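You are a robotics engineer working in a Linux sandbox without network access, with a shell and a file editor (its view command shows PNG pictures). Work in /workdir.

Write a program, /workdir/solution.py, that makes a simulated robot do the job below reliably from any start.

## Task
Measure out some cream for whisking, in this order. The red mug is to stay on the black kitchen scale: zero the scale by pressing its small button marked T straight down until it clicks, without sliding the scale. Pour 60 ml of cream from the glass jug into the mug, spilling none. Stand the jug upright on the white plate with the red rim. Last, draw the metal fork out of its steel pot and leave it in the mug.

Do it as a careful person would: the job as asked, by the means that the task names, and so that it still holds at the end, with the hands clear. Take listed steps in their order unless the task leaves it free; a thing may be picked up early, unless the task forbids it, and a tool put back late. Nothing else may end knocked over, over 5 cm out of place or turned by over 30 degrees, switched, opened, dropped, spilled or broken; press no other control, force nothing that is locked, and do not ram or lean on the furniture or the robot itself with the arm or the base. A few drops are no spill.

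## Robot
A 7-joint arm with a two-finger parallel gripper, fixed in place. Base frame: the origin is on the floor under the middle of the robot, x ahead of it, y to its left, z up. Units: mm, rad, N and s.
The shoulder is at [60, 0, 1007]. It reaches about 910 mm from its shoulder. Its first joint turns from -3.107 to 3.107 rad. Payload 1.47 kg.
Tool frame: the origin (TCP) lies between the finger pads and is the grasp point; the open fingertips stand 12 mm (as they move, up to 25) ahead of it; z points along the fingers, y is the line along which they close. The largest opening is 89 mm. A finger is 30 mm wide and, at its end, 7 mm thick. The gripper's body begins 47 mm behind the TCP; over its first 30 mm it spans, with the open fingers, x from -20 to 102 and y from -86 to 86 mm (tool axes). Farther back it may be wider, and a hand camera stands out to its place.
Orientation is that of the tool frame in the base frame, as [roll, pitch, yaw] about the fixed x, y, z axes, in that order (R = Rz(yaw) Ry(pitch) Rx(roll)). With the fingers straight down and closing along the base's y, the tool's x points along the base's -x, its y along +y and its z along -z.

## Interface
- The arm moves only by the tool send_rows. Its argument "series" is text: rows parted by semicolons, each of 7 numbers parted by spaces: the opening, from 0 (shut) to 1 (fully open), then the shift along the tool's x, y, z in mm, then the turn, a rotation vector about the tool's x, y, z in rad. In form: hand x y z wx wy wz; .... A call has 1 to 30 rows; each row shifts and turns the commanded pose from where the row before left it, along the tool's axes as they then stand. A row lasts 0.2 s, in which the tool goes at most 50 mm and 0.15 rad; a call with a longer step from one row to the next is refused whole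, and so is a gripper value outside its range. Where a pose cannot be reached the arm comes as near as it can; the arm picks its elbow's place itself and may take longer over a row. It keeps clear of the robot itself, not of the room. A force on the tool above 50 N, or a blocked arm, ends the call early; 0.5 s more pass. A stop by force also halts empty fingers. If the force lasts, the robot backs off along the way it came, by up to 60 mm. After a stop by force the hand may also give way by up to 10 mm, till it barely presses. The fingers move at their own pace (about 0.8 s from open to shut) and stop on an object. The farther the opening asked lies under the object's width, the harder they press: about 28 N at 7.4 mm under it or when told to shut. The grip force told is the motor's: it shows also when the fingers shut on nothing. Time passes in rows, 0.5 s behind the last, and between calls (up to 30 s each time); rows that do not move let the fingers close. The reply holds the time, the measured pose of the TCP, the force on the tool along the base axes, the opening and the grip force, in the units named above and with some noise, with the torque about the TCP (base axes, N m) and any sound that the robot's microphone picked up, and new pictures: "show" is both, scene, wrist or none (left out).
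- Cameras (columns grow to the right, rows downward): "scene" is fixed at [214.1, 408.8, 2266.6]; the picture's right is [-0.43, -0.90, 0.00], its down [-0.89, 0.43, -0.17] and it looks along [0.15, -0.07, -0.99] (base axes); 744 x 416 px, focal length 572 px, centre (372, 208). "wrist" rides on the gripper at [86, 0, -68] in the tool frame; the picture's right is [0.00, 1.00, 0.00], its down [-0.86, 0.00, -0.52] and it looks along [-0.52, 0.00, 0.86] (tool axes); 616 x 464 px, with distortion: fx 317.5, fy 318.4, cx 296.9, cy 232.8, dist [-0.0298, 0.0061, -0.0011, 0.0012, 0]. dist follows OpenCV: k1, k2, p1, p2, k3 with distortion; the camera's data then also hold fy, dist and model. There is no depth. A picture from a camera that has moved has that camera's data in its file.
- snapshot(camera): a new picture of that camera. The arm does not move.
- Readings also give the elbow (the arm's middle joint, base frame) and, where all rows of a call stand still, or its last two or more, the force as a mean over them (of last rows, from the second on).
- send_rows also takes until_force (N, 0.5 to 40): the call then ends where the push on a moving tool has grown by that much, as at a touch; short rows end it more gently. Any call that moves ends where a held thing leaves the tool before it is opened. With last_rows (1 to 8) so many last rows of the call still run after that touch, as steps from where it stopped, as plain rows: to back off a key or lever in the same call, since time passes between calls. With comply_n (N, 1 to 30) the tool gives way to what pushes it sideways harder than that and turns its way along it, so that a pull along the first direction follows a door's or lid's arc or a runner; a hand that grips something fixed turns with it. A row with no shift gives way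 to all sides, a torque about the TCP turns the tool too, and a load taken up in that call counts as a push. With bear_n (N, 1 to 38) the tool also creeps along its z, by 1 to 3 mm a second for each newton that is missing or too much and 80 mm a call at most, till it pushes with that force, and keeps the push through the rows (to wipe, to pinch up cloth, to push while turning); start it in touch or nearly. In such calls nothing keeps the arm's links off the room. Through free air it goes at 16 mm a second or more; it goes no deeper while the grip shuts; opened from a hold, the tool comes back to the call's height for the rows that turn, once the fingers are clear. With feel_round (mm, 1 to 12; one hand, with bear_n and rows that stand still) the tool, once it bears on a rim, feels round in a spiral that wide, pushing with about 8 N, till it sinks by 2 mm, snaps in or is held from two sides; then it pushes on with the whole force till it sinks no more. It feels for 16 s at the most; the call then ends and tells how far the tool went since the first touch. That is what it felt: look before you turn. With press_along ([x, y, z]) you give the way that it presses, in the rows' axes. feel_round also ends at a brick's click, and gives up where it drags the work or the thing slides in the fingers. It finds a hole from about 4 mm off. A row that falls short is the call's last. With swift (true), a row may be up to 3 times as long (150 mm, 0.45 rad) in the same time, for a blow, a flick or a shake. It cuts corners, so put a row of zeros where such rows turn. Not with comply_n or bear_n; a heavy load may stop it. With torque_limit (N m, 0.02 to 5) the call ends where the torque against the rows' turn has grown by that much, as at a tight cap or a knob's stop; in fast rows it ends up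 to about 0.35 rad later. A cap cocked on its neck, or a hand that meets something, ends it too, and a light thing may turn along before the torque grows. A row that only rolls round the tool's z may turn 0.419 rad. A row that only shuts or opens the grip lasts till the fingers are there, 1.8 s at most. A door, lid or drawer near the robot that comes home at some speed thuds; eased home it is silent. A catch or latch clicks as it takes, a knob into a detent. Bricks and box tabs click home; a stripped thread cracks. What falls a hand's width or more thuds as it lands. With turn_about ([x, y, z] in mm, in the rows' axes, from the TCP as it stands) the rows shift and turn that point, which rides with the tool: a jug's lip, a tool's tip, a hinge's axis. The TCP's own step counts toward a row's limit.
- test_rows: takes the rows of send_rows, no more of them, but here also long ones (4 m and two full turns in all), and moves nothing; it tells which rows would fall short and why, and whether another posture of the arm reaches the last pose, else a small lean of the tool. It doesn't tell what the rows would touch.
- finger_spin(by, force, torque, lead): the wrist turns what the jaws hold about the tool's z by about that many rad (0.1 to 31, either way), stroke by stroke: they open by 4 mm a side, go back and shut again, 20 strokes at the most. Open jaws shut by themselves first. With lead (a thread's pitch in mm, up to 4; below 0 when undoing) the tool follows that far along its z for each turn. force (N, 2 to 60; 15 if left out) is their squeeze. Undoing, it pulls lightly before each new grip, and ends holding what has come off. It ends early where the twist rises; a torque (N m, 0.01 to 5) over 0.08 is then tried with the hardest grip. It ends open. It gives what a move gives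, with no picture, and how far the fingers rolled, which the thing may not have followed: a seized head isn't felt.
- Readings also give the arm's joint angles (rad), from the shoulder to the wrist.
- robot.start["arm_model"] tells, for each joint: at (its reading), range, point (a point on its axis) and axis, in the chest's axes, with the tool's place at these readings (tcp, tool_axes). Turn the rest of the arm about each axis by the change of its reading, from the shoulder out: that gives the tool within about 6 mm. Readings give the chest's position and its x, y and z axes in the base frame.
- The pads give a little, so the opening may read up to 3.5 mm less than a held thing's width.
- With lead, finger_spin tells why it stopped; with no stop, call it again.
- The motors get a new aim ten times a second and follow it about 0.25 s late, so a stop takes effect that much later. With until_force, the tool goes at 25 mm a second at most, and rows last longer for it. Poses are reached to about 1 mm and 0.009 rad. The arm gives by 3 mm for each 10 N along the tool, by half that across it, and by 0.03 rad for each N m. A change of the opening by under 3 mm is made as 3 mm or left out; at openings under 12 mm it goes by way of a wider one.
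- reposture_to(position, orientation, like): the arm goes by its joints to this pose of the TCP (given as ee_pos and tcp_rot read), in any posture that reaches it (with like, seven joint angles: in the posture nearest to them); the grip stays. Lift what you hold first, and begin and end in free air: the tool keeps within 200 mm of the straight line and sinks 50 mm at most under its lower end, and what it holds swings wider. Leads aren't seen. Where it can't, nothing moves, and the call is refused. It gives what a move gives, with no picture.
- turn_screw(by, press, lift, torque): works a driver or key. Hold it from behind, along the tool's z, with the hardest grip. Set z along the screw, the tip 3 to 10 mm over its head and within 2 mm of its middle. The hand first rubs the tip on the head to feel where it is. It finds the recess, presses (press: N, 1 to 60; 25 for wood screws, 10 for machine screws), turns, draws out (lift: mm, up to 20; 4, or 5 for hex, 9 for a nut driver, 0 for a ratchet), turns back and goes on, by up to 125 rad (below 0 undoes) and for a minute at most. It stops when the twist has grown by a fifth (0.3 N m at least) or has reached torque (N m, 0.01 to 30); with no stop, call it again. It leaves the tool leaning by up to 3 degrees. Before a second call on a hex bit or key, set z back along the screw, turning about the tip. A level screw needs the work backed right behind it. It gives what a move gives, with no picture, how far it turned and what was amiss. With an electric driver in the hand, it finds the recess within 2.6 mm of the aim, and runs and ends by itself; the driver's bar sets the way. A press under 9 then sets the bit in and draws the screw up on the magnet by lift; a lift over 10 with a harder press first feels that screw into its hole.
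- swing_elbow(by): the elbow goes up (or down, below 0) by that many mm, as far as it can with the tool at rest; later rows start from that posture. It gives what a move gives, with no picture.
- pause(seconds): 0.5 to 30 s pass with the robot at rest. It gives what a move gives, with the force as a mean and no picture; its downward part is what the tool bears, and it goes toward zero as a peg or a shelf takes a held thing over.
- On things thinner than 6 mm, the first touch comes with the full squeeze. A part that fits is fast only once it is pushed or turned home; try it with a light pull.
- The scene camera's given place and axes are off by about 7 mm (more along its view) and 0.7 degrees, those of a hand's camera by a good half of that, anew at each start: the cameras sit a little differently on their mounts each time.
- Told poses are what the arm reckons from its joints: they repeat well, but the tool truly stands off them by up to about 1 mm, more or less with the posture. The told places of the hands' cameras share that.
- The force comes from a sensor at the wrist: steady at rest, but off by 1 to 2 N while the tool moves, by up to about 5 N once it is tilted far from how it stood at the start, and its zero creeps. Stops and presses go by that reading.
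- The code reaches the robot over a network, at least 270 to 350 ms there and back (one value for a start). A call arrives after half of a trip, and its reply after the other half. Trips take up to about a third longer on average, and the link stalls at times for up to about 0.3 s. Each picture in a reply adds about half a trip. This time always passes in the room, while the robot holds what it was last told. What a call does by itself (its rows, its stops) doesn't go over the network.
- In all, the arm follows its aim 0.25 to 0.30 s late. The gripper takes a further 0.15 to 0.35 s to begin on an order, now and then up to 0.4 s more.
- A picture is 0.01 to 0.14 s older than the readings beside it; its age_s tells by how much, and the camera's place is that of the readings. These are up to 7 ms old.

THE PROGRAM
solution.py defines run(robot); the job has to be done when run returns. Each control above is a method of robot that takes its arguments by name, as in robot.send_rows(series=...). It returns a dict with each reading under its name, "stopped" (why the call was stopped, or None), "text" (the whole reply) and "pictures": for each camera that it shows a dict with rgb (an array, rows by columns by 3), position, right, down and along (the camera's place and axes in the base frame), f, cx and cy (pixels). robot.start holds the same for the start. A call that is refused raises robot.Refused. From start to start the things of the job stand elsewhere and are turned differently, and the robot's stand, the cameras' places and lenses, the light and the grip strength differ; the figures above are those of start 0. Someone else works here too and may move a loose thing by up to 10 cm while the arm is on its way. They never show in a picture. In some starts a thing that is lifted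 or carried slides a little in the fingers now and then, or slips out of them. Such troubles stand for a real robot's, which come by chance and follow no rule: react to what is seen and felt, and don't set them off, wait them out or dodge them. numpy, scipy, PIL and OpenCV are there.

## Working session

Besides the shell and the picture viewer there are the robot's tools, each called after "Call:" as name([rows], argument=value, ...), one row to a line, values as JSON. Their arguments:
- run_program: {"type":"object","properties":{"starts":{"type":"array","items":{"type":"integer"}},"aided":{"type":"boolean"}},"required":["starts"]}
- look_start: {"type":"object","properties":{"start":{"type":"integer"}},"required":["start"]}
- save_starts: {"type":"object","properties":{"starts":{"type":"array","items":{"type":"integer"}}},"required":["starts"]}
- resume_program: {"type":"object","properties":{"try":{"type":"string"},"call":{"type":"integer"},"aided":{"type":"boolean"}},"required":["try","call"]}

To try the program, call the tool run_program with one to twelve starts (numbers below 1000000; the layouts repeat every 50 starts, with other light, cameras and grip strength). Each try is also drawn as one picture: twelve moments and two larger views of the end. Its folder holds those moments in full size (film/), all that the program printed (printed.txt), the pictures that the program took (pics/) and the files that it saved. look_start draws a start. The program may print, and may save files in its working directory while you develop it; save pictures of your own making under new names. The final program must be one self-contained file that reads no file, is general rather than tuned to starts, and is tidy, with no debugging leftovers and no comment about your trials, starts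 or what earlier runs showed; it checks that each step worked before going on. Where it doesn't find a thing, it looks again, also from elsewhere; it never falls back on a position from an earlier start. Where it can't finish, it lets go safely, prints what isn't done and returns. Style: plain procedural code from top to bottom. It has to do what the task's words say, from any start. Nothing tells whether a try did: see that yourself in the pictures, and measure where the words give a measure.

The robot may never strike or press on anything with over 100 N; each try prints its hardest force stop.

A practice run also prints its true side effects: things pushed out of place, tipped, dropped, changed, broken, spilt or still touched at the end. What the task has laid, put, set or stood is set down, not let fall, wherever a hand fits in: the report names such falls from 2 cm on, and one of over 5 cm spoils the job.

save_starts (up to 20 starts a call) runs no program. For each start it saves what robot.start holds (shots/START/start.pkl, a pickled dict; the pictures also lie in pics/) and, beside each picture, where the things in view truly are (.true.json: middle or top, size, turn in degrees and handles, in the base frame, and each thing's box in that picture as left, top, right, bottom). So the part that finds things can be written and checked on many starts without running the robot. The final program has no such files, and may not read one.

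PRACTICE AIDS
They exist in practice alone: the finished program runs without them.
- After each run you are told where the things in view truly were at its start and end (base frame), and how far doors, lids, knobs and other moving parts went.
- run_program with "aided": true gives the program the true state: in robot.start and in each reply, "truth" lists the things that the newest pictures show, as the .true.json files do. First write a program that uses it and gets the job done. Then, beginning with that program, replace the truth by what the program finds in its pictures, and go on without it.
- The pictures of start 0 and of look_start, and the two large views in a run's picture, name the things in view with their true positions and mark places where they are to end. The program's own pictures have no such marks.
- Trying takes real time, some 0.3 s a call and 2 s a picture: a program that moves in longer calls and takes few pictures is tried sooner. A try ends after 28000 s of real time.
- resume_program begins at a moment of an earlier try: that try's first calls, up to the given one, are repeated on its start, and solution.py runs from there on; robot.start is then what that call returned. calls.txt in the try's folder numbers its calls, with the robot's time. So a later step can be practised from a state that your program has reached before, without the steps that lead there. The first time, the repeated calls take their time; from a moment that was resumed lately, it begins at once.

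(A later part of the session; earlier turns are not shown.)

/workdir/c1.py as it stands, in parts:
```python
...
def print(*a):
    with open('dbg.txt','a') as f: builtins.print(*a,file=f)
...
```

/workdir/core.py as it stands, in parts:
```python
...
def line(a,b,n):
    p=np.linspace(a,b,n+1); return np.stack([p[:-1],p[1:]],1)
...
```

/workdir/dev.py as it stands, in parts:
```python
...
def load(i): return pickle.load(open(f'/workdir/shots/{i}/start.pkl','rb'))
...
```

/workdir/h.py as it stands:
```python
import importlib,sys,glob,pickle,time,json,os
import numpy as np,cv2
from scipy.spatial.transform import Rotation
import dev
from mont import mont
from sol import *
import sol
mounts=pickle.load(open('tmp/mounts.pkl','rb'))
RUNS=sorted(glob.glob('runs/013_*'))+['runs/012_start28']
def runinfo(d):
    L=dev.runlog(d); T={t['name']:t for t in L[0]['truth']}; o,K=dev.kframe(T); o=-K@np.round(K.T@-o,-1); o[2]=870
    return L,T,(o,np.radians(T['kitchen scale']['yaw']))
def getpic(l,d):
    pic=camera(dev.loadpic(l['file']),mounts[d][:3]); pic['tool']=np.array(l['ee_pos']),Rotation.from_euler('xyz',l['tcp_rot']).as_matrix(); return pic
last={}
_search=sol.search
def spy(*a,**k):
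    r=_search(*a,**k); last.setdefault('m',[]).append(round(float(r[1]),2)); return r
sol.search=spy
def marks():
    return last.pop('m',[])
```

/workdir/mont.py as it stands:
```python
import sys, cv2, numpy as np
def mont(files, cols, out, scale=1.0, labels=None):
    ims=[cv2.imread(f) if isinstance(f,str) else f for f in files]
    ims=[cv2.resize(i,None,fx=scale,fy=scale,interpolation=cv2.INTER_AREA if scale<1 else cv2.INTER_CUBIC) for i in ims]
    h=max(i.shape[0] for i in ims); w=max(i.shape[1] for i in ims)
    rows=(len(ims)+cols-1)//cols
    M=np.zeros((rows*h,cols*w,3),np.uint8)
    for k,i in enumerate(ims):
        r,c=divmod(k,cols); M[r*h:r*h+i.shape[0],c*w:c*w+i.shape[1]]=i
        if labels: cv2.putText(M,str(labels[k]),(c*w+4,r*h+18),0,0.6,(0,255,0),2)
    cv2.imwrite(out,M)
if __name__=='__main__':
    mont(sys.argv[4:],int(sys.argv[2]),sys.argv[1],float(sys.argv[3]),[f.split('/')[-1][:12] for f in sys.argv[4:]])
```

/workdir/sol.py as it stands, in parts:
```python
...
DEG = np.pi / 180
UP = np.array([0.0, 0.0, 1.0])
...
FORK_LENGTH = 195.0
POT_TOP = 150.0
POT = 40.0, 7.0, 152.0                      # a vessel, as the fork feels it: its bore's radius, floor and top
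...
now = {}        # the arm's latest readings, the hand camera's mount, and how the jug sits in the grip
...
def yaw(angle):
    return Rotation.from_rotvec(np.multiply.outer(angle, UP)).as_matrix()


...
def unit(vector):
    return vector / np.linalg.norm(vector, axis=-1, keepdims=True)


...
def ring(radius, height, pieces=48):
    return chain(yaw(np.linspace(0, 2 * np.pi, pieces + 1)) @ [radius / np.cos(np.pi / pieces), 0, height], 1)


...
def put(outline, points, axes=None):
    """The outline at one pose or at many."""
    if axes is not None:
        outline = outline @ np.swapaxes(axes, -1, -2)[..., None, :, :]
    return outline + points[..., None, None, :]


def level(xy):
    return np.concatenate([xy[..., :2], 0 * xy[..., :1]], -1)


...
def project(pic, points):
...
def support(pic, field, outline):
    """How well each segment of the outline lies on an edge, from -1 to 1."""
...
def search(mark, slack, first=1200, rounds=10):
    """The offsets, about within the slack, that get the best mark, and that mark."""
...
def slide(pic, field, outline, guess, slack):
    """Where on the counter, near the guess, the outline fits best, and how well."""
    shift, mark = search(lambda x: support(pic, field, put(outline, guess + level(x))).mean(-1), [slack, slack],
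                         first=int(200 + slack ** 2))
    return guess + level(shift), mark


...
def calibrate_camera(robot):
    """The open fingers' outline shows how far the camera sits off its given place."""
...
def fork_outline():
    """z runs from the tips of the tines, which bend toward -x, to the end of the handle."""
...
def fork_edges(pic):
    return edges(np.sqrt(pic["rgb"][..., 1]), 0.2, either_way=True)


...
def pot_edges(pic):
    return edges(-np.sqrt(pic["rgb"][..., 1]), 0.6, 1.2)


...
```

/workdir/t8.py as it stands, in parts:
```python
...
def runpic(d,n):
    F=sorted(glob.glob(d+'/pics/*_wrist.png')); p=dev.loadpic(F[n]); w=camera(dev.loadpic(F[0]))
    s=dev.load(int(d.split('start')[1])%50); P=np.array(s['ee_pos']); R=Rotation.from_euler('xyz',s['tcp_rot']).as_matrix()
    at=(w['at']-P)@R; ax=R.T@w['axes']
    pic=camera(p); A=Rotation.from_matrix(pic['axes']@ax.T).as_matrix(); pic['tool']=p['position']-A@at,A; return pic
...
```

```bash
cd /workdir; for s in 21 24 22 26; do echo "=== $s"; cat runs/022_start$s/dbg.txt | cut -c1-180 | grep -v "spot_scale\|read_display\|find_mug\|calibrate\|find_scale\|survey" | head -42; done; cat f3.py g2v.py t8.py pics.py
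```

```text
=== 21
  fit_fork t27 p9 -> [-100.0, 28.0, -1.0, 0.0, -2.0, 1.0] [0.34, 0.35] cpu6.8
 find_fork t27 p9 -> (((pic,[551.7, 622.0, 869.4]),(pic,[553.5, 622.5, 869.4]),(pic,[552.4, 622.6, 869.4])),M) [0.8, 0.78, 0.65, 0.75] cpu7.9
 fork_grip t27 p9 -> ([543.3, 571.3, 1048.4],M) tilt 30  
 fit_fork t37 p10 -> [-99.0, 28.0, -1.0, 2.0, -2.0, 0.0] [0.46] cpu2.6
 fork_grip t37 p10 -> ([543.0, 571.2, 1048.4],M) tilt 30  
draw_fork t50 p10 -> !! Trouble DROPPED at 65 [0.73] cpu10.6
let_go_safely t54 p10 -> None  
  fit_fork t68 p14 -> [10.0, 30.0, 0.0, -1.0, 0.0, -1.0] [0.56, 0.56] cpu5.8
 find_fork t68 p14 -> (((pic,[551.9, 622.1, 869.4]),(pic,[552.7, 622.5, 869.4]),(pic,[552.4, 622.5, 869.4])),M) [0.78, 0.77, 0.65, 0.75] cpu7.3
 fork_grip t68 p14 -> ([607.6, 632.4, 1048.4],M) tilt 57  
draw_fork t77 p15 -> !! Trouble the fork's pot is not where it was [0.19] cpu7.4
let_go_safely t80 p15 -> None  
  fit_fork t99 p19 -> [10.0, 29.0, 0.0, -0.0, 1.0, 0.0] [0.54, 0.54] cpu4.2
 find_fork t99 p19 -> (((pic,[551.9, 622.2, 869.4]),(pic,[552.7, 622.4, 869.4]),(pic,[552.4, 622.3, 869.4])),M) [0.77, 0.77, 0.65, 0.78] cpu5.0
 fork_grip t99 p19 -> ([607.5, 632.2, 1048.4],M) tilt 57  
draw_fork t106 p20 -> !! Trouble the fork's pot is not where it was [0.22] cpu5.1
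let_go_safely t110 p20 -> None  
  fit_fork t126 p24 -> [10.0, 29.0, 0.0, -1.0, 1.0, 0.0] [0.56, 0.56] cpu2.8
 find_fork t126 p24 -> (((pic,[551.9, 622.5, 869.4]),(pic,[552.6, 622.6, 869.4]),(pic,[552.4, 622.8, 869.4])),M) [0.8, 0.78, 0.65, 0.76] cpu4.0
 fork_grip t126 p24 -> ([607.2, 632.6, 1048.4],M) tilt 57  
draw_fork t132 p25 -> !! Trouble the fork's pot is not where it was [0.2] cpu4.0
let_go_safely t136 p25 -> None  
  fit_fork t153 p29 -> [10.0, 29.0, 0.0, -5.0, 0.0, 0.0] [0.55, 0.55] cpu2.8
 find_fork t153 p29 -> (((pic,[551.8, 622.3, 869.4]),(pic,[553.0, 622.4, 869.4]),(pic,[552.5, 622.2, 869.4])),M) [0.79, 0.77, 0.65, 0.76] cpu3.7
 fork_grip t153 p29 -> ([607.1, 632.2, 1048.4],M) tilt 57  
draw_fork t158 p30 -> !! Trouble the fork's pot is not where it was [0.21] cpu3.8
let_go_safely t162 p30 -> None  
=== 24
  fit_fork t41 p9 -> [-145.0, 28.0, -1.0, 2.0, -2.0, 2.0] [0.32, 0.33] cpu7.9
 find_fork t41 p9 -> (((pic,[728.9, 100.4, 868.4]),(pic,[730.4, 99.9, 868.4]),(pic,[730.1, 100.5, 868.4])),M) [0.74, 0.74, 0.67, 0.68] cpu19.6
 fork_grip t41 p9 -> ([687.5, 70.9, 1047.4],M) tilt 28  
 fit_fork t51 p10 -> [-145.0, 28.0, -1.0, 4.0, -2.0, 1.0] [0.44] cpu2.0
 fork_grip t51 p10 -> ([687.6, 70.9, 1047.4],M) tilt 28  
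draw_fork t65 p10 -> !! Trouble DROPPED at 85 [0.63] cpu21.8
let_go_safely t69 p10 -> None  
  fit_fork t83 p14 -> [-2.0, 27.0, -4.0, 0.0, -1.0, 1.0] [0.55, 0.55] cpu8.9
 find_fork t83 p14 -> (((pic,[729.1, 100.8, 868.4]),(pic,[730.0, 100.1, 868.4]),(pic,[729.8, 100.5, 868.4])),M) [0.72, 0.72, 0.66, 0.67] cpu10.1
 fork_grip t83 p14 -> ([781.6, 96.4, 1047.4],M) tilt 25  
 # call 38 [720.7, 99.0, 1111.0] [-2.5, -0.8, 1.0]  stopped in row 3: the force on the tool passed its limit at 50 N (the 
draw_fork t94 p14 -> !! Trouble the hand was stopped on its way  cpu10.1
let_go_safely t98 p14 -> None  
  fit_fork t112 p18 -> [-3.0, 27.0, -4.0, 0.0, -1.0, 2.0] [0.53, 0.53] cpu3.6
 find_fork t112 p18 -> (((pic,[729.4, 100.7, 868.4]),(pic,[729.8, 99.9, 868.4]),(pic,[729.7, 100.5, 868.4])),M) [0.73, 0.71, 0.65, 0.67] cpu5.1
 fork_grip t112 p18 -> ([781.8, 96.1, 1047.4],M) tilt 25  
 # call 50 [724.0, 99.8, 1108.7] [-4.7, -1.0, 0.1]  stopped in row 3: the force on the tool passed its limit at 65 N (the 
draw_fork t118 p18 -> !! Trouble the hand was stopped on its way  cpu5.2
let_go_safely t121 p18 -> None  
  fit_fork t135 p22 -> [-3.0, 28.0, -4.0, 2.0, -0.0, 2.0] [0.52, 0.52] cpu4.2
 find_fork t135 p22 -> (((pic,[729.1, 100.7, 868.4]),(pic,[729.7, 99.9, 868.4]),(pic,[730.2, 100.4, 868.4])),M) [0.73, 0.72, 0.65, 0.65] cpu5.0
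 fork_grip t135 p22 -> ([782.7, 96.1, 1047.4],M) tilt 25  
 # call 62 [720.5, 98.8, 1112.0] [-2.6, -1.2, 0.8]  stopped in row 3: the force on the tool passed its limit at 50 N (the 
draw_fork t142 p22 -> !! Trouble the hand was stopped on its way  cpu5.0
let_go_safely t145 p22 -> None  
  fit_fork t158 p26 -> [-2.0, 27.0, -4.0, 3.0, -1.0, 1.0] [0.52, 0.52] cpu3.4
 find_fork t158 p26 -> (((pic,[729.0, 101.0, 868.4]),(pic,[729.8, 99.6, 868.4]),(pic,[729.8, 100.6, 868.4])),M) [0.74, 0.71, 0.64, 0.67] cpu3.9
 fork_grip t158 p26 -> ([781.9, 96.4, 1047.4],M) tilt 25  
 # call 74 [721.1, 99.1, 1108.7] [-4.2, -0.8, -1.4]  stopped in row 3: the force on the tool passed its limit at 50 N (the 
draw_fork t164 p26 -> !! Trouble the hand was stopped on its way  cpu3.9
let_go_safely t167 p26 -> None  
=== 22
  fit_fork t42 p9 -> [-100.0, 28.0, -1.0, 0.0, -3.0, 1.0] [0.33, 0.35] cpu7.9
 find_fork t42 p9 -> (((pic,[516.9, 588.2, 870.3]),(pic,[516.9, 587.7, 870.3]),(pic,[517.2, 588.8, 870.3])),M) [0.78, 0.7, 0.68, 0.74] cpu20.1
 fork_grip t42 p9 -> ([508.0, 538.4, 1049.3],M) tilt 28  
 fit_fork t52 p10 -> [-100.0, 28.0, -1.0, 2.0, -2.0, 1.0] [0.46] cpu2.0
 fork_grip t52 p10 -> ([507.8, 537.7, 1049.3],M) tilt 28  
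draw_fork t66 p10 -> !! Trouble DROPPED at 72 [0.71] cpu22.3
let_go_safely t70 p10 -> None  
  fit_fork t85 p14 -> [-61.0, 28.0, 5.0, 2.0, -2.0, 3.0] [0.45, 0.47] cpu8.3
 find_fork t85 p14 -> (((pic,[517.2, 588.8, 870.3]),(pic,[517.1, 587.8, 870.3]),(pic,[517.3, 588.5, 870.3])),M) [0.73, 0.68, 0.62, 0.79] cpu10.0
 fork_grip t85 p14 -> ([543.6, 545.0, 1049.3],M) tilt 52  
 fit_fork t97 p15 -> [-61.0, 28.0, 5.0, 4.0, -2.0, 4.0] [0.33] cpu1.5
 fork_grip t97 p15 -> ([542.5, 544.4, 1049.3],M) tilt 52  
 # call 41 [545.8, 535.1, 1056.3] [0.8, -1.2, 0.7]  stopped in row 4: the force on the tool changed by as much as was aske
draw_fork t102 p15 -> !! Trouble the hand was stopped on its way [0.75] cpu11.7
let_go_safely t106 p15 -> None  
  fit_fork t124 p19 -> [-60.0, 27.0, 5.0, 0.0, -3.0, 4.0] [0.46, 0.5] cpu3.1
 find_fork t124 p19 -> (((pic,[517.6, 590.7, 870.3]),(pic,[517.3, 589.7, 870.3]),(pic,[518.1, 590.6, 870.3])),M) [0.71, 0.66, 0.63, 0.75] cpu4.5
 fork_grip t124 p19 -> ([543.9, 549.3, 1049.3],M) tilt 54  
 fit_fork t130 p20 -> [-60.0, 28.0, 5.0, 1.0, -3.0, 3.0] [0.33] cpu0.7
 fork_grip t130 p20 -> ([544.5, 547.7, 1049.3],M) tilt 54  
 # call 57 [548.6, 536.0, 1056.7] [1.0, -1.0, 0.3]  stopped in row 3: the force on the tool changed by as much as was aske
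draw_fork t135 p20 -> !! Trouble the hand was stopped on its way [0.74] cpu5.2
let_go_safely t138 p20 -> None  
  fit_fork t155 p24 -> [-58.0, 28.0, 4.0, 0.0, -2.0, 3.0] [0.43, 0.48] cpu3.7
 find_fork t155 p24 -> (((pic,[517.8, 591.3, 870.3]),(pic,[517.5, 590.3, 870.3]),(pic,[518.5, 591.0, 870.3])),M) [0.72, 0.65, 0.63, 0.74] cpu4.3
 fork_grip t155 p24 -> ([547.2, 548.8, 1049.3],M) tilt 57  
 fit_fork t162 p25 -> [-59.0, 29.0, 5.0, 2.0, -4.0, 1.0] [0.31] cpu0.8
 fork_grip t162 p25 -> ([545.8, 548.9, 1049.3],M) tilt 57  
 # call 73 [550.0, 537.2, 1055.7] [1.4, -0.4, 0.1]  stopped in row 4: the force on the tool changed by as much as was aske
draw_fork t167 p25 -> !! Trouble the hand was stopped on its way [0.74] cpu5.1
let_go_safely t171 p25 -> None  
  fit_fork t187 p29 -> [-58.0, 28.0, 4.0, 1.0, -3.0, 3.0] [0.46, 0.52] cpu4.3
 find_fork t187 p29 -> (((pic,[518.4, 592.0, 870.3]),(pic,[517.9, 591.5, 870.3]),(pic,[518.7, 592.2, 870.3])),M) [0.7, 0.66, 0.6, 0.71] cpu5.2
 fork_grip t187 p29 -> ([546.5, 551.2, 1049.3],M) tilt 54  
 fit_fork t195 p30 -> [-58.0, 28.0, 4.0, 0.0, -3.0, 3.0] [0.33] cpu1.1
 fork_grip t195 p30 -> ([546.5, 550.5, 1049.3],M) tilt 55  
 # call 89 [552.2, 534.4, 1060.7] [1.2, -0.4, 0.6]  stopped in row 3: the force on the tool changed by as much as was aske
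draw_fork t199 p30 -> !! Trouble the hand was stopped on its way [0.74] cpu6.3
let_go_safely t199 p30 -> !! _Cut Traceback (most recent call last):
  File "solution.py", line 1125, in w
    r=fn(*a,**k); out=_s(r); return r
  File "solution.py", line 1028, in let_go_safely
=== 26
  fit_fork t31 p9 -> [-100.0, 28.0, -1.0, 0.0, -3.0, 0.0] [0.31, 0.32] cpu8.8
 find_fork t31 p9 -> (((pic,[481.3, 622.7, 869.1]),(pic,[481.8, 621.6, 869.1]),(pic,[481.8, 622.6, 869.1])),M) [0.83, 0.79, 0.7, 0.79] cpu10.8
 fork_grip t31 p9 -> ([472.7, 571.8, 1048.1],M) tilt 28  
 fit_fork t42 p10 -> [-99.0, 28.0, -1.0, 0.0, -3.0, 0.0] [0.43] cpu1.9
 fork_grip t42 p10 -> ([472.7, 572.5, 1048.1],M) tilt 28  
 track_fork t55 p11 -> True tip [3.8, 0.1, 14.3] swing 14 [0.78] cpu1.2
  # call 29 [473.2, 565.8, 1062.4] [0.0, 0.5, 0.4]  stopped in row 19: the force on the tool changed by as much as was ask
 stand_fork t71 p11 -> True  
draw_fork t71 p11 -> !! Trouble the fork was badly held and is back in its pot [0.76] cpu14.3
let_go_safely t74 p11 -> None  
  fit_fork t89 p15 -> [-97.0, 28.0, -1.0, 1.0, -2.0, 1.0] [0.31, 0.34] cpu4.5
 find_fork t89 p15 -> (((pic,[481.5, 622.8, 869.1]),(pic,[482.1, 621.8, 869.1]),(pic,[481.8, 622.5, 869.1])),M) [0.82, 0.8, 0.69, 0.78] cpu5.9
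 fork_grip t89 p15 -> ([474.7, 571.6, 1048.1],M) tilt 28  
 fit_fork t97 p16 -> [-97.0, 28.0, -1.0, 2.0, -2.0, 1.0] [0.45] cpu1.4
 fork_grip t97 p16 -> ([474.7, 572.1, 1048.1],M) tilt 28  
 track_fork t108 p17 -> True tip [-1.8, -0.2, -0.7] swing -0 [0.68] cpu0.8
draw_fork t113 p17 -> !! Trouble DROPPED at 110 [0.75] cpu8.4
let_go_safely t116 p17 -> None  
  fit_fork t131 p21 -> [-64.0, 29.0, -1.0, -2.0, -0.0, 1.0] [0.42, 0.43] cpu3.6
 find_fork t131 p21 -> (((pic,[482.0, 622.5, 869.1]),(pic,[481.8, 621.4, 869.1]),(pic,[482.2, 622.2, 869.1])),M) [0.79, 0.78, 0.73, 0.8] cpu4.7
 fork_grip t131 p21 -> ([505.7, 572.9, 1048.1],M) tilt 43  
 fit_fork t138 p22 -> [-64.0, 29.0, -1.0, -3.0, 0.0, 2.0] [0.36] cpu0.8
 fork_grip t138 p22 -> ([504.4, 573.6, 1048.1],M) tilt 43  
 # call 67 [509.8, 559.8, 1069.3] [-0.2, 0.6, 0.1]  stopped in row 2: the force on the tool changed by as much as was aske
draw_fork t142 p22 -> !! Trouble the hand was stopped on its way [0.75] cpu5.5
let_go_safely t145 p22 -> None  
  fit_fork t164 p26 -> [-64.0, 29.0, -1.0, -1.0, -0.0, 0.0] [0.43, 0.43] cpu4.3
 find_fork t164 p26 -> (((pic,[481.7, 622.5, 869.1]),(pic,[482.0, 621.4, 869.1]),(pic,[482.1, 622.1, 869.1])),M) [0.79, 0.78, 0.74, 0.8] cpu5.5
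 fork_grip t164 p26 -> ([505.9, 572.9, 1048.1],M) tilt 43  
 fit_fork t171 p27 -> [-64.0, 29.0, -1.0, -1.0, 0.0, 2.0] [0.38] cpu0.9
 fork_grip t171 p27 -> ([504.2, 573.7, 1048.1],M) tilt 43  
 # call 83 [512.1, 556.0, 1067.5] [0.3, -1.2, 2.2]  stopped in row 2: the force on the tool changed by as much as was aske
draw_fork t176 p27 -> !! Trouble the hand was stopped on its way [0.76] cpu6.4
let_go_safely t179 p27 -> None  
  fit_fork t197 p31 -> [-64.0, 30.0, -1.0, -3.0, -0.0, -0.0] [0.4, 0.4] cpu4.6
 find_fork t197 p31 -> (((pic,[481.8, 622.6, 869.1]),(pic,[482.0, 621.5, 869.1]),(pic,[482.2, 622.3, 869.1])),M) [0.79, 0.77, 0.72, 0.81] cpu6.2
 fork_grip t197 p31 -> ([506.0, 572.8, 1048.1],M) tilt 43  
draw_fork t197 p31 -> !! _Cut Traceback (most recent call last):
  File "solution.py", line 1125, in w
    r=fn(*a,**k); out=_s(r); return r
  File "solution.py", line 964, in draw_fork
    views.append(view_pot(robot, (point - 55 * axes[:, 2], axes), views[-1][1], 10))
from t8 import *
from g2v import tagged
def tpic(d,tag):
    L,o=tagged(d); k,f,l=o[tag]; pic=runpic(d,k); pic['at']=pic['at']+pic['axes']@np.array(L['shift']); pic['truth']={t['name']:t for t in l['truth'] or []}; return pic
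def rectp(pic,o,eu,ev,ur,vr,step):
    u=np.arange(*ur,step); v=np.arange(*vr,step)
    q=np.float32(project(pic,o+u[None,:,None]*eu+v[:,None,None]*ev))
    im=np.uint8(np.clip(cv2.remap(pic['rgb'][...,::-1].copy(),q[...,0],q[...,1],cv2.INTER_CUBIC),0,255))
    for a in u[np.abs(u/10-np.round(u/10))<step/20]:
        x=int(round((a-ur[0])/step)); cv2.line(im,(x,0),(x,10 if round(a)%50 else 22),(0,255,0))
    for a in v[np.abs(v/10-np.round(v/10))<step/20]:
        y=int(round((a-vr[0])/step)); cv2.line(im,(0,y),(10 if round(a) else 22,y),(0,255,0))
    return im
if __name__=='__main__':
    ims=[]
    for n in (29,30,31):
        pic=tpic('runs/020_start%d'%n,'held'); P,A=pic['tool']; t=pic['truth']['fork']
        print(n,(np.array(t['centre'])-P)@A)
        ims.append(rectp(pic,P,A[:,2],A[:,1],(-20,210),(-20,20),0.15))
    for n,tag in ((31,'counter'),(28,'top'),(28,'front')):
        pic=tpic('runs/020_start%d'%n,tag); t=pic['truth']['fork']; print(t)
        if n==31: h=t['yaw']*DEG; ax=-yaw(h)[:,0]; w=yaw(h)[:,1]
        else: h=t['yaw']*DEG; ax=-(yaw(h)@pitch((t['tilt']-90)*DEG))[:,2]; w=yaw(h)[:,1]
        ims.append(rectp(pic,np.array(t['centre'])-97.5*ax,ax,w,(-20,210),(-20,20),0.15))
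    mont(ims,1,'tmp/m.png',1.0)
import glob,json,sys,numpy as np
from mont import mont
def tagged(d):
    L=json.load(open(d+'/log.json')); F=sorted(glob.glob(d+'/pics/*_wrist.png'))
    n=len(L['log']); F=[f for f in F]
    # 'over' has an extra look before it
    tags=[l['tag'] for l in L['log']]
    k=len(F)-1; out={}
    for l in L['log'][::-1]:
        out[l['tag']]=(k,F[k],l); k-=2 if l['tag']=='over' else 1
    return L,out
if __name__=='__main__':
    fs=[];lb=[]
    for d in sorted(glob.glob('runs/020_*')):
        L,o=tagged(d); fs.append(o[sys.argv[1]][1]); lb.append('%s H%d'%(d[-2:],L['H']))
        for tag in ('held','over','counter'):
          t=[t for t in o[tag][2]['truth'] or [] if t['name']=='fork']
          print(d,L['H'],tag,{k:v for k,v in t[0].items() if k in('centre','yaw','tilt','foot_top_z')} if t else None)
    mont(fs,4,'tmp/m.png',0.75,lb)
from h import *
import re
def runpic(d,n):
    F=sorted(glob.glob(d+'/pics/*_wrist.png')); p=dev.loadpic(F[n]); w=camera(dev.loadpic(F[0]))
    s=dev.load(int(d.split('start')[1])%50); P=np.array(s['ee_pos']); R=Rotation.from_euler('xyz',s['tcp_rot']).as_matrix()
    at=(w['at']-P)@R; ax=R.T@w['axes']
    pic=camera(p); A=Rotation.from_matrix(pic['axes']@ax.T).as_matrix(); pic['tool']=p['position']-A@at,A; return pic
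if __name__=='__main__':
  d='runs/015_start8'
  raw=runpic(d,2); sol.look=lambda r:raw; now.update(gripper_width=88.8,camera_shift=np.zeros(3)); calibrate_camera(None); sh=now['camera_shift']; print(sh,marks())
  for n in (19,20,52,66,67,200,201,203,204,205):
    pic=runpic(d,n); pic['at']=pic['at']+pic['axes']@sh; now.update(slip=np.zeros(4),gripper_width=11); t0=time.time()
    print(n,track_jug(pic),(now['slip']/[1,1,1,DEG]).round(1),marks(),round(time.time()-t0,1),find_mug(pic,np.array([373.6, 388.6, 868.8])),marks())
import sys,glob
from mont import mont
# usage: pics.py run out cols scale n1 n2 ... (p-numbers from dbg.txt)
d=sys.argv[1]; F=sorted(glob.glob(d+'/pics/*_wrist.png'))
ns=[int(x) for x in sys.argv[4:]]
mont([F[n] for n in ns],int(sys.argv[2]),'tmp/m.png',float(sys.argv[3]),ns); print(len(F))
```

```bash
cd /workdir; python - <<'E'
import glob
from mont import mont
fs=[];lb=[]
for d,ns in (('runs/022_start28',(12,13,14,15)),('runs/022_start23',(12,13,14,10)),('runs/022_start22',(12,13,14,15))):
    F=sorted(glob.glob(d+'/pics/*_wrist.png'))
    for n in ns: fs.append(F[n]); lb.append(d[-2:]+' p%d'%n)
mont(fs,4,'tmp/m.png',0.8,lb)
E
```

```text
(no output)
```

View /workdir/tmp/m.png

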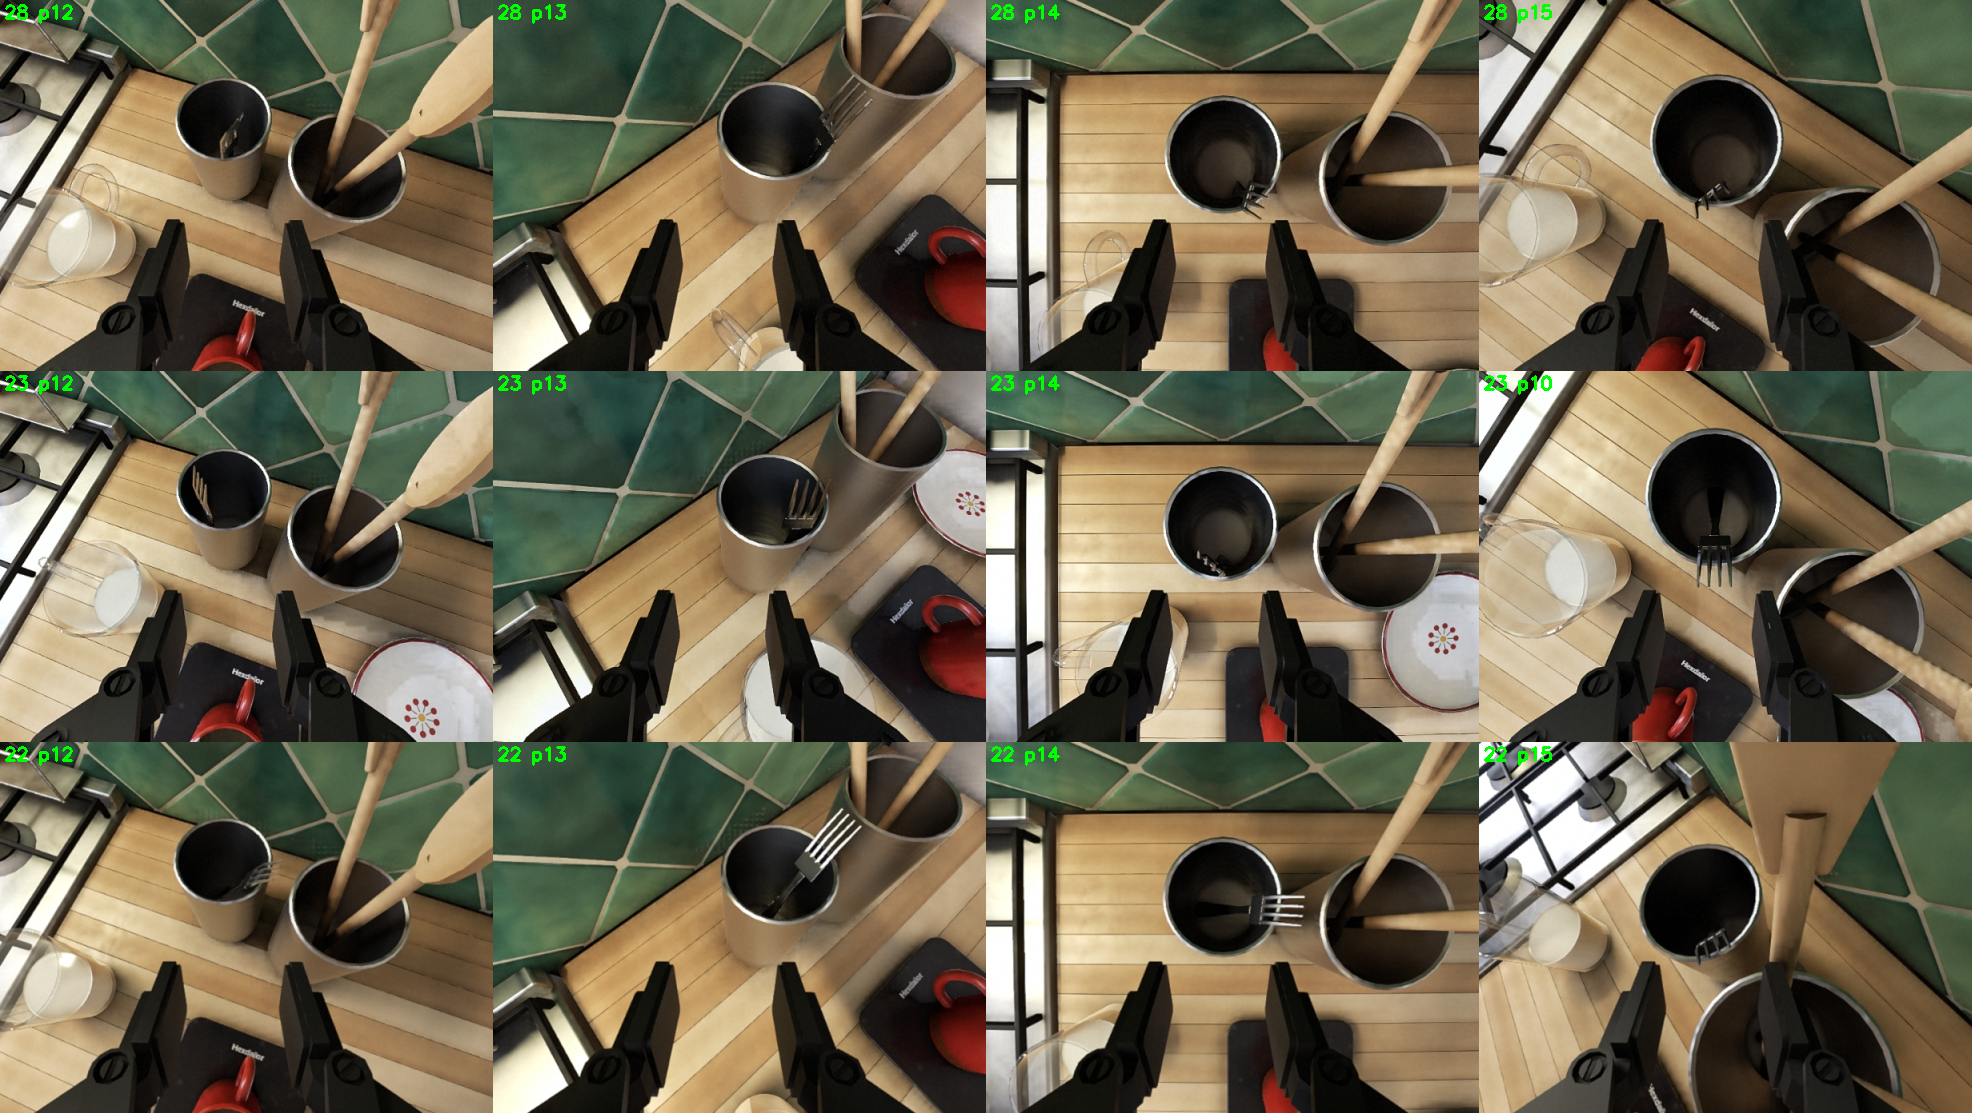

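```bash
cd /workdir; cat h.py; cat f6.py | head -40; for s in 25 27 29 20; do echo "=== $s"; grep "fit_fork\|fork_grip\|draw_fork\|track\|call" runs/022_start$s/dbg.txt | cut -c1-150 | head -14; done
```

```text
import importlib,sys,glob,pickle,time,json,os
import numpy as np,cv2
from scipy.spatial.transform import Rotation
import dev
from mont import mont
from sol import *
import sol
mounts=pickle.load(open('tmp/mounts.pkl','rb'))
RUNS=sorted(glob.glob('runs/013_*'))+['runs/012_start28']
def runinfo(d):
    L=dev.runlog(d); T={t['name']:t for t in L[0]['truth']}; o,K=dev.kframe(T); o=-K@np.round(K.T@-o,-1); o[2]=870
    return L,T,(o,np.radians(T['kitchen scale']['yaw']))
def getpic(l,d):
    pic=camera(dev.loadpic(l['file']),mounts[d][:3]); pic['tool']=np.array(l['ee_pos']),Rotation.from_euler('xyz',l['tcp_rot']).as_matrix(); return pic
last={}
_search=sol.search
def spy(*a,**k):
    r=_search(*a,**k); last.setdefault('m',[]).append(round(float(r[1]),2)); return r
sol.search=spy
def marks():
    return last.pop('m',[])
from f3 import *
from f5 import unit,true_tip
import sys
def fork_outline():
    half=[chain([[-4,y+0.6*k,1],[0,y+1.1*k,20],[0,y+1.3*k,38]],2) for y in (3.3,9.8) for k in (-1,1)]
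    half+=[chain([[0,0,39],[0,12,39],[0,12,57],[0,4,57],[0,3.1,78]],2),chain([[0,3.1,78],[0,10.5,185]],8),chain([[0,10.5,185],[0,5.5,195],[0,0,195]],1)]
    half=np.vstack(half)
    return np.vstack([half,half*[1,-1,1]])
def leaning(x,vessel):
    bore,floor,top=vessel
    out=yaw(x[...,0])
    up=unit(out[...,0]*np.tan(x[...,1:2])+out[...,1]*np.tan(x[...,2:3])+UP)
    normal=unit(np.cross(up,out[...,1]))
    below=np.minimum((top-floor)/up[...,2:],2*bore/np.hypot(up[...,:1],up[...,1:2]+1e-6))
    tip=out[...,0]*(bore+x[...,4:5])+(top+x[...,5:6])*UP+(FORK_LENGTH-below)*up
    return tip,np.stack([normal*np.sign(x[...,3:4]),np.cross(normal,up),-up],-1)
POT=(40.,7.,152.)
def marker(views,outline,blur,faint,face):
    fields=[edges(np.sqrt(p['rgb'][...,1]),faint,blur,either_way=True) for p,_ in views]
    def mark(x):
        tip,ax=leaning(x,POT); pts=put(outline,tip,ax); total=0
        for (pic,pot),field in zip(views,fields):
            eye=pic['at']-pot; p=pts[...,0,:]
            share=np.clip((150-p[...,2:])/(eye[2]-p[...,2:]),0,1)
            seen=(share[...,0]==0)|(np.linalg.norm((p+share*(eye-p))[...,:2],axis=-1)<42)
            w=np.minimum(abs((unit(eye-tip)*ax[...,0]).sum(-1))/face,1)
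            total=total+w*(support(pic,field,pts+pot)*seen).mean(-1)
        return total/len(views)
    return mark
def fit(views,faint=0.2,face=0.4,blur=0.8,first=20000):
    o=fork_outline()
    mid=np.array([0,28*DEG,0,0,0,0])
    m=marker(views,o,blur,faint,face)
    x,k=search(lambda x:m(mid+x),[np.pi,30*DEG,12*DEG,1,1,1],first,10)
    x=x+mid
    y,k2=search(lambda y:m(x+y),[12*DEG,10*DEG,8*DEG,2,2,3],4000,14)
    return x+y,k,k2
def views(n):
    d='runs/020_start%d'%n; L,_=tagged(d); V={}
    for tag in ('top','front','left','right'):
=== 25
  fit_fork t28 p9 -> [-100.0, 28.0, -1.0, 1.0, -3.0, 1.0] [0.34, 0.35] cpu8.8
 fork_grip t28 p9 -> ([543.2, 571.9, 1049.5],M) tilt 32  
 fit_fork t40 p10 -> [-99.0, 28.0, -1.0, 1.0, -3.0, 0.0] [0.44] cpu1.6
 fork_grip t40 p10 -> ([543.1, 571.3, 1049.5],M) tilt 30  
draw_fork t53 p10 -> !! Trouble DROPPED at 100 [0.73] cpu13.2
  fit_fork t71 p14 -> [22.0, 27.0, 5.0, -2.0, -1.0, 3.0] [0.54, 0.54] cpu6.1
 fork_grip t71 p14 -> ([598.9, 642.9, 1049.5],M) tilt 51  
draw_fork t79 p15 -> !! Trouble the fork's pot is not where it was [0.38] cpu8.3
  fit_fork t100 p19 -> [22.0, 27.0, 5.0, -1.0, -1.0, 3.0] [0.55, 0.56] cpu3.9
 fork_grip t100 p19 -> ([598.9, 643.1, 1049.5],M) tilt 51  
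draw_fork t106 p20 -> !! Trouble the fork's pot is not where it was [0.38] cpu4.7
  fit_fork t125 p24 -> [22.0, 27.0, 5.0, -2.0, -2.0, 3.0] [0.54, 0.56] cpu4.3
 fork_grip t125 p24 -> ([598.1, 643.0, 1049.5],M) tilt 51  
draw_fork t132 p25 -> !! Trouble the fork's pot is not where it was [0.38] cpu5.6
=== 27
  fit_fork t40 p9 -> [-100.0, 28.0, -1.0, 1.0, -3.0, 1.0] [0.34, 0.34] cpu8.0
 fork_grip t40 p9 -> ([541.8, 572.2, 1048.2],M) tilt 30  
 fit_fork t51 p10 -> [-100.0, 28.0, -1.0, 2.0, -3.0, 1.0] [0.47] cpu2.0
 fork_grip t51 p10 -> ([541.5, 572.5, 1048.2],M) tilt 30  
 track_fork t63 p11 -> True tip [-0.5, -0.6, -2.3] swing 3 [0.66] cpu1.2
draw_fork t68 p11 -> !! Trouble DROPPED at 125 [0.69] cpu24.0
  fit_fork t85 p15 -> [82.0, 29.0, -3.0, -3.0, 1.0, 3.0] [0.53, 0.55] cpu8.0
 fork_grip t85 p15 -> ([559.5, 677.1, 1048.2],M) tilt 51  
draw_fork t96 p16 -> !! Trouble the fork's pot is not where it was [0.27] cpu9.7
  fit_fork t117 p20 -> [82.0, 29.0, -3.0, -0.0, 1.0, 1.0] [0.57, 0.57] cpu3.6
 fork_grip t117 p20 -> ([559.2, 677.4, 1048.2],M) tilt 51  
draw_fork t123 p21 -> !! Trouble the fork's pot is not where it was [0.24] cpu4.9
  fit_fork t144 p25 -> [82.0, 29.0, -3.0, -2.0, 1.0, 3.0] [0.55, 0.55] cpu2.9
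 fork_grip t144 p25 -> ([559.2, 677.1, 1048.2],M) tilt 51  
=== 29
  fit_fork t29 p9 -> [-99.0, 28.0, -1.0, 2.0, -2.0, 2.0] [0.34, 0.35] cpu7.8
 fork_grip t29 p9 -> ([472.3, 500.0, 1048.8],M) tilt 28  
 fit_fork t39 p10 -> [-99.0, 28.0, -1.0, 6.0, -2.0, 1.0] [0.46] cpu1.7
 fork_grip t39 p10 -> ([472.2, 500.3, 1048.8],M) tilt 28  
draw_fork t52 p10 -> !! Trouble DROPPED at 92 [0.71] cpu12.0
  fit_fork t70 p14 -> [-61.0, 16.0, 1.0, 0.0, -1.0, 2.0] [0.36, 0.36] cpu7.9
 fork_grip t70 p14 -> ([504.2, 511.5, 1048.8],M) tilt 28  
 fit_fork t81 p15 -> [-61.0, 16.0, 2.0, 0.0, -1.0, 3.0] [0.42] cpu1.2
 fork_grip t81 p15 -> ([504.7, 511.4, 1048.8],M) tilt 30  
 track_fork t93 p16 -> True tip [-1.5, -0.0, -8.3] swing 15 [0.67] cpu0.6
draw_fork t96 p16 -> 1.355 [0.69] cpu11.7
 track_fork t96 p17 -> True tip [-0.7, 0.0, -8.9] swing 15 [0.68] cpu1.0
 track_fork t101 p18 -> True tip [7.3, 0.3, -15.8] swing 16 [0.69] cpu0.5
  # call 52 [361.0, 250.1, 1045.0] [0.8, 0.0, -0.1]  stopped in row 17: the force on the tool changed by as much as was ask
=== 20
  fit_fork t43 p9 -> [-100.0, 29.0, -1.0, 1.0, -1.0, 3.0] [0.35, 0.36] cpu9.0
 fork_grip t43 p9 -> ([507.8, 465.3, 1048.2],M) tilt 29  
 fit_fork t55 p10 -> [-100.0, 28.0, -1.0, 3.0, -2.0, 1.0] [0.45] cpu2.0
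 fork_grip t55 p10 -> ([507.6, 465.9, 1048.2],M) tilt 28  
draw_fork t68 p10 -> !! Trouble DROPPED at 50 [0.7] cpu21.6
  fit_fork t89 p14 -> [-99.0, 29.0, -2.0, 1.0, -1.0, 2.0] [0.35, 0.36] cpu8.8
 fork_grip t89 p14 -> ([508.2, 464.6, 1048.2],M) tilt 29  
 fit_fork t100 p15 -> [-99.0, 29.0, -2.0, 1.0, -1.0, 3.0] [0.45] cpu1.7
 fork_grip t100 p15 -> ([508.1, 465.0, 1048.2],M) tilt 29  
 track_fork t112 p16 -> True tip [-3.1, 0.0, 2.1] swing -0 [0.71] cpu1.4
draw_fork t116 p16 -> 1.283 [0.7] cpu14.2
 track_fork t116 p17 -> True tip [-3.8, 0.0, 2.1] swing -1 [0.65] cpu0.8
 track_fork t121 p18 -> True tip [-1.5, 0.2, -1.2] swing -0 [0.69] cpu0.9
  # call 53 [390.4, 210.8, 1058.8] [-0.1, 0.2, 0.0]  stopped in row 18: the force on the tool changed by as much as was ask
```

```bash
cd /workdir; cat > f9.py <<'E'
from t8 import *
import re
def triples(d):
    raw=runpic(d,2); sol.look=lambda r:raw; now.update(gripper_width=88.8,camera_shift=np.zeros(3)); calibrate_camera(None); sh=now['camera_shift']; marks()
    out=[]
    for l in open(d+'/dbg.txt'):
        m=re.match(r'\s*find_fork t\d+ p(\d+) -> (.*)',l)
        if not m: continue
        n=int(m.group(1)); p=re.search(r'pic,(\[[^\]]*\])',m.group(2))
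        if p: pot=np.array(eval(p.group(1)))
        V=[]
        for k in (n-2,n-1,n):
            pic=runpic(d,k); pic['at']=pic['at']+pic['axes']@sh
            V.append((pic,slide(pic,pot_edges(pic),ring(43,POT_TOP,32),pot,6)[0]))
        out.append(V)
    marks()
    return out
if __name__=='__main__':
    T={}
    for s in range(20,32):
        T[s]=triples('runs/022_start%d'%s)[:3]
    pickle.dump(T,open('tmp/triples.pkl','wb'))
E
time python f9.py
cat > f10.py <<'E'
from h import *
import sys
T=pickle.load(open('tmp/triples.pkl','rb'))
def leaning(stance, vessel):
    bore, floor, top = vessel
    _, outward, sideways, twist, wider, higher = np.split(stance, 6, -1)
    out, along, _ = np.moveaxis(yaw(stance[..., 0]), -1, 0)
    up = unit(out * np.tan(outward) + along * np.tan(sideways) + UP)
    inside = np.minimum((top - floor) / up[..., 2:], 2 * bore / np.hypot(up[..., :1], up[..., 1:2]))
    face = unit(np.cross(up, along))
    tip = out * (bore + wider) + UP * (top + higher) + up * (FORK_LENGTH - inside)
    return tip, np.stack([face, np.cross(face, up), -up], -1) @ yaw(twist[...,0])
def marker(views,vessel,head):
    outline, fields = fork_outline(), [fork_edges(pic) for pic, _ in views]
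    if head: outline=outline[outline[:,1,2]<head]
    def mark(stances):
        tip, axes = leaning(stances, vessel)
        fork, marks = put(outline, tip, axes), 0
        points = fork[..., 0, :]
        for (pic, foot), field in zip(views, fields):
            eye = pic["at"] - foot
            below = np.clip((vessel[2] - points[..., 2:]) / (eye[2] - points[..., 2:]), 0, 1)
            through_mouth = np.linalg.norm(level(points + below * (eye - points)), axis=-1) < vessel[0] + 2
            face_on = np.minimum(abs((unit(eye - tip) * axes[..., 0]).sum(-1)) / 0.4, 1)
            marks += face_on * (support(pic, field, fork + foot) * (through_mouth | (below[..., 0] == 0))).mean(-1)
        return marks / len(views)
    return mark
def fit(views,head,avoid=None):
    m0=marker(views,POT,head)
    mark=m0 if avoid is None else (lambda x: m0(x)*(np.linalg.norm(level(leaning(x,POT)[0]-avoid),axis=-1)>35))
    middle = np.array([0, 28 * DEG, 0, 0, 0, 0])
    stance = middle + search(lambda x: mark(middle + x), [np.pi, 30 * DEG, 12 * DEG, 0.1, 1, 1], 20000)[0]
    change, best = search(lambda x: mark(stance + x), [12 * DEG, 10 * DEG, 8 * DEG, np.pi, 4, 5], 10000, 14)
    return stance+change,best
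if __name__=='__main__':
  for s,i in [(20,0),(24,0),(23,1),(23,2),(28,1),(28,2),(29,1),(22,1),(21,1)]:
    V=T[s][i]; o=[]
    for head in (0,80):
        x,m=fit(V,head); tip=leaning(x,POT)[0]; x2,m2=fit(V,head,tip)
        o.append('%s tip %s %.2f false %.2f'%((x/[DEG,DEG,DEG,DEG,1,1]).round().astype(int).tolist(),tip.round().astype(int).tolist(),m,m2))
    print(s,i,' | '.join(o),flush=True)
E
time python f10.py
```

```text
20 0 [-100, 29, -1, -1, -1, 4] tip [-10, -52, 182] 0.36 false 0.17 | [-100, 30, -1, 0, -4, -1] tip [-10, -53, 181] 0.36 false 0.26
24 0 [-145, 28, -1, 1, -2, 2] tip [-43, -30, 180] 0.34 false 0.17 | [-145, 28, -1, 1, -2, 1] tip [-43, -30, 180] 0.35 false 0.25
23 1 [-32, 35, 7, 4, 1, 3] tip [66, -35, 202] 0.14 false 0.26 | [-28, 36, -2, -5, 1, 3] tip [65, -37, 203] 0.21 false 0.23
23 2 [-32, 35, 8, 7, 2, 4] tip [66, -34, 203] 0.13 false 0.23 | [-12, 28, -23, 146, 7, 1] tip [64, -31, 196] 0.23 false 0.23
28 1 [-105, 3, 1, -36, -3, 4] tip [-10, -39, 206] 0.28 false 0.19 | [-106, 3, 3, -34, -3, 5] tip [-9, -39, 206] 0.36 false 0.20
28 2 [-105, 3, 0, -37, -3, 3] tip [-10, -39, 205] 0.28 false 0.20 | [-105, 3, 0, -36, -3, 3] tip [-10, -39, 204] 0.35 false 0.25
29 1 [-61, 15, 1, -6, -2, -1] tip [25, -43, 194] 0.38 false 0.18 | [-60, 26, 2, 172, 3, 8] tip [30, -49, 190] 0.43 false 0.24
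22 1 [-62, 27, 5, -12, -4, 2] tip [25, -44, 183] 0.57 false 0.16 | [-62, 27, 4, -15, -4, 1] tip [25, -44, 182] 0.63 false 0.21
21 1 [10, 29, 0, 180, 1, 2] tip [55, 10, 181] 0.54 false 0.18 | [10, 27, 0, 185, 0, -1] tip [54, 9, 179] 0.62 false 0.23
real	0m14.349s
user	0m11.086s
sys	0m3.282s

real	2m8.437s
user	1m30.150s
sys	0m39.711s
```

```bash
cd /workdir; cat > f11.py <<'E'
from f10 import *
def fit(views,vessel=POT,first=8000):
    mark=marker(views,vessel,0); fits=[]
    for lean in (3,16,29,45):
        stance = np.array([0, lean * DEG, 0, 0, -1, 2])
        for slack in ([np.pi, 8 * DEG, 7 * DEG, 25*DEG, 1, 1],[10 * DEG, 8 * DEG, 7 * DEG, np.pi, 3, 4]):
            change,best = search(lambda x: mark(stance + x), slack, first); stance=stance+change
        fits.append((stance,best))
    return fits
if __name__=='__main__':
  for s,i in [(20,0),(24,0),(23,1),(23,2),(28,1),(28,2),(29,1),(22,1),(21,1)]:
    V=T[s][i]; t0=time.process_time(); F=fit(V); x,m=max(F,key=lambda f:f[1])
    print(s,i,(x/[DEG,DEG,DEG,DEG,1,1]).round().astype(int).tolist(),leaning(x,POT)[0].round().astype(int).tolist(),[round(f[1],2) for f in F],round(time.process_time()-t0,1),flush=True)
E
time python f11.py
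```

```text
20 0 [-100, 29, -1, -1, -1, 4] [-10, -52, 181] [np.float64(0.19), np.float64(0.36), np.float64(0.36), np.float64(0.26)] 9.2
24 0 [-145, 28, -1, 1, -2, 2] [-43, -30, 180] [np.float64(0.32), np.float64(0.33), np.float64(0.34), np.float64(0.34)] 9.1
23 1 [-140, -13, 1, 30, -4, 5] [-19, -18, 202] [np.float64(0.22), np.float64(0.21), np.float64(0.18), np.float64(0.18)] 9.2
23 2 [-46, -2, 9, 139, 0, -1] [32, -23, 199] [np.float64(0.2), np.float64(0.22), np.float64(0.18), np.float64(0.17)] 9.6
28 1 [-105, 3, 1, -36, -3, 4] [-10, -39, 206] [np.float64(0.28), np.float64(0.26), np.float64(0.14), np.float64(0.15)] 7.4
28 2 [-105, 3, 0, -36, -3, 3] [-10, -39, 205] [np.float64(0.28), np.float64(0.24), np.float64(0.17), np.float64(0.15)] 8.7
29 1 [-61, 15, 1, -7, -2, -1] [25, -43, 195] [np.float64(0.36), np.float64(0.38), np.float64(0.38), np.float64(0.33)] 8.4
22 1 [-62, 27, 5, -13, -4, 2] [25, -44, 183] [np.float64(0.48), np.float64(0.57), np.float64(0.57), np.float64(0.56)] 10.1
21 1 [10, 29, 0, 181, 1, 0] [56, 10, 180] [np.float64(0.49), np.float64(0.55), np.float64(0.53), np.float64(0.16)] 8.5
real	1m20.660s
user	1m6.373s
sys	0m15.280s
```

```bash
cd /workdir; cat > f12.py <<'E'
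from f10 import *
def draw(V,x,vessel=POT,z=4):
    ims=[]
    for pic,pot in V:
        c=project(pic,(pot+[0,0,165])[None])[0].astype(int); im=np.uint8(pic['rgb'][...,::-1]); o=c-[80,80]; o=np.maximum(o,0)
        im=cv2.resize(np.uint8(255*(im[o[1]:o[1]+160,o[0]:o[0]+160]/255.)**0.6),None,fx=z,fy=z,interpolation=cv2.INTER_CUBIC); raw=im.copy()
        q=(project(pic,put(fork_outline(),*leaning(x,vessel))+pot)-o+0.5)*z
        for a,b in q: cv2.line(im,tuple(a.astype(int).tolist()),tuple(b.astype(int).tolist()),(0,255,0),1)
        ims.append(np.vstack([raw,im]))
    return np.hstack(ims)
if __name__=='__main__':
    V=T[23][1]; mark=marker(V,POT,0); best=None
    for h in (-160,-150,-140):
      for l in (-10,-3,4):
        s=np.array([h*DEG,l*DEG,0,0,-2,3]); c,m=search(lambda x:mark(s+x),[8*DEG,5*DEG,7*DEG,np.pi,5,5],6000,14); x=s+c
        print((x/[DEG,DEG,DEG,DEG,1,1]).round().astype(int).tolist(),leaning(x,POT)[0].round(),round(m,2))
        if best is None or m>best[1]: best=x,m
    cv2.imwrite('tmp/m.png',draw(V,best[0],z=3))
E
python f12.py
```

```text
[-152, -13, 2, 20, -7, 5] [-20. -12. 201.] 0.22
[-149, -7, 6, 12, -7, 4] [-21. -18. 204.] 0.22
[-151, -1, 4, 187, -6, 5] [-27. -19. 206.] 0.21
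[-147, -7, 2, 19, -7, 8] [-21. -16. 208.] 0.23
[-148, -1, 4, -167, -7, 2] [-25. -20. 203.] 0.22
[-147, -1, 1, -163, -7, 2] [-27. -19. 204.] 0.22
[-137, -14, -3, 37, -3, 7] [-21. -16. 203.] 0.22
[-138, -4, -12, -103, -5, 6] [-30. -14. 204.] 0.26
[-148, 0, 1, -164, -6, 3] [-28. -19. 205.] 0.22
```

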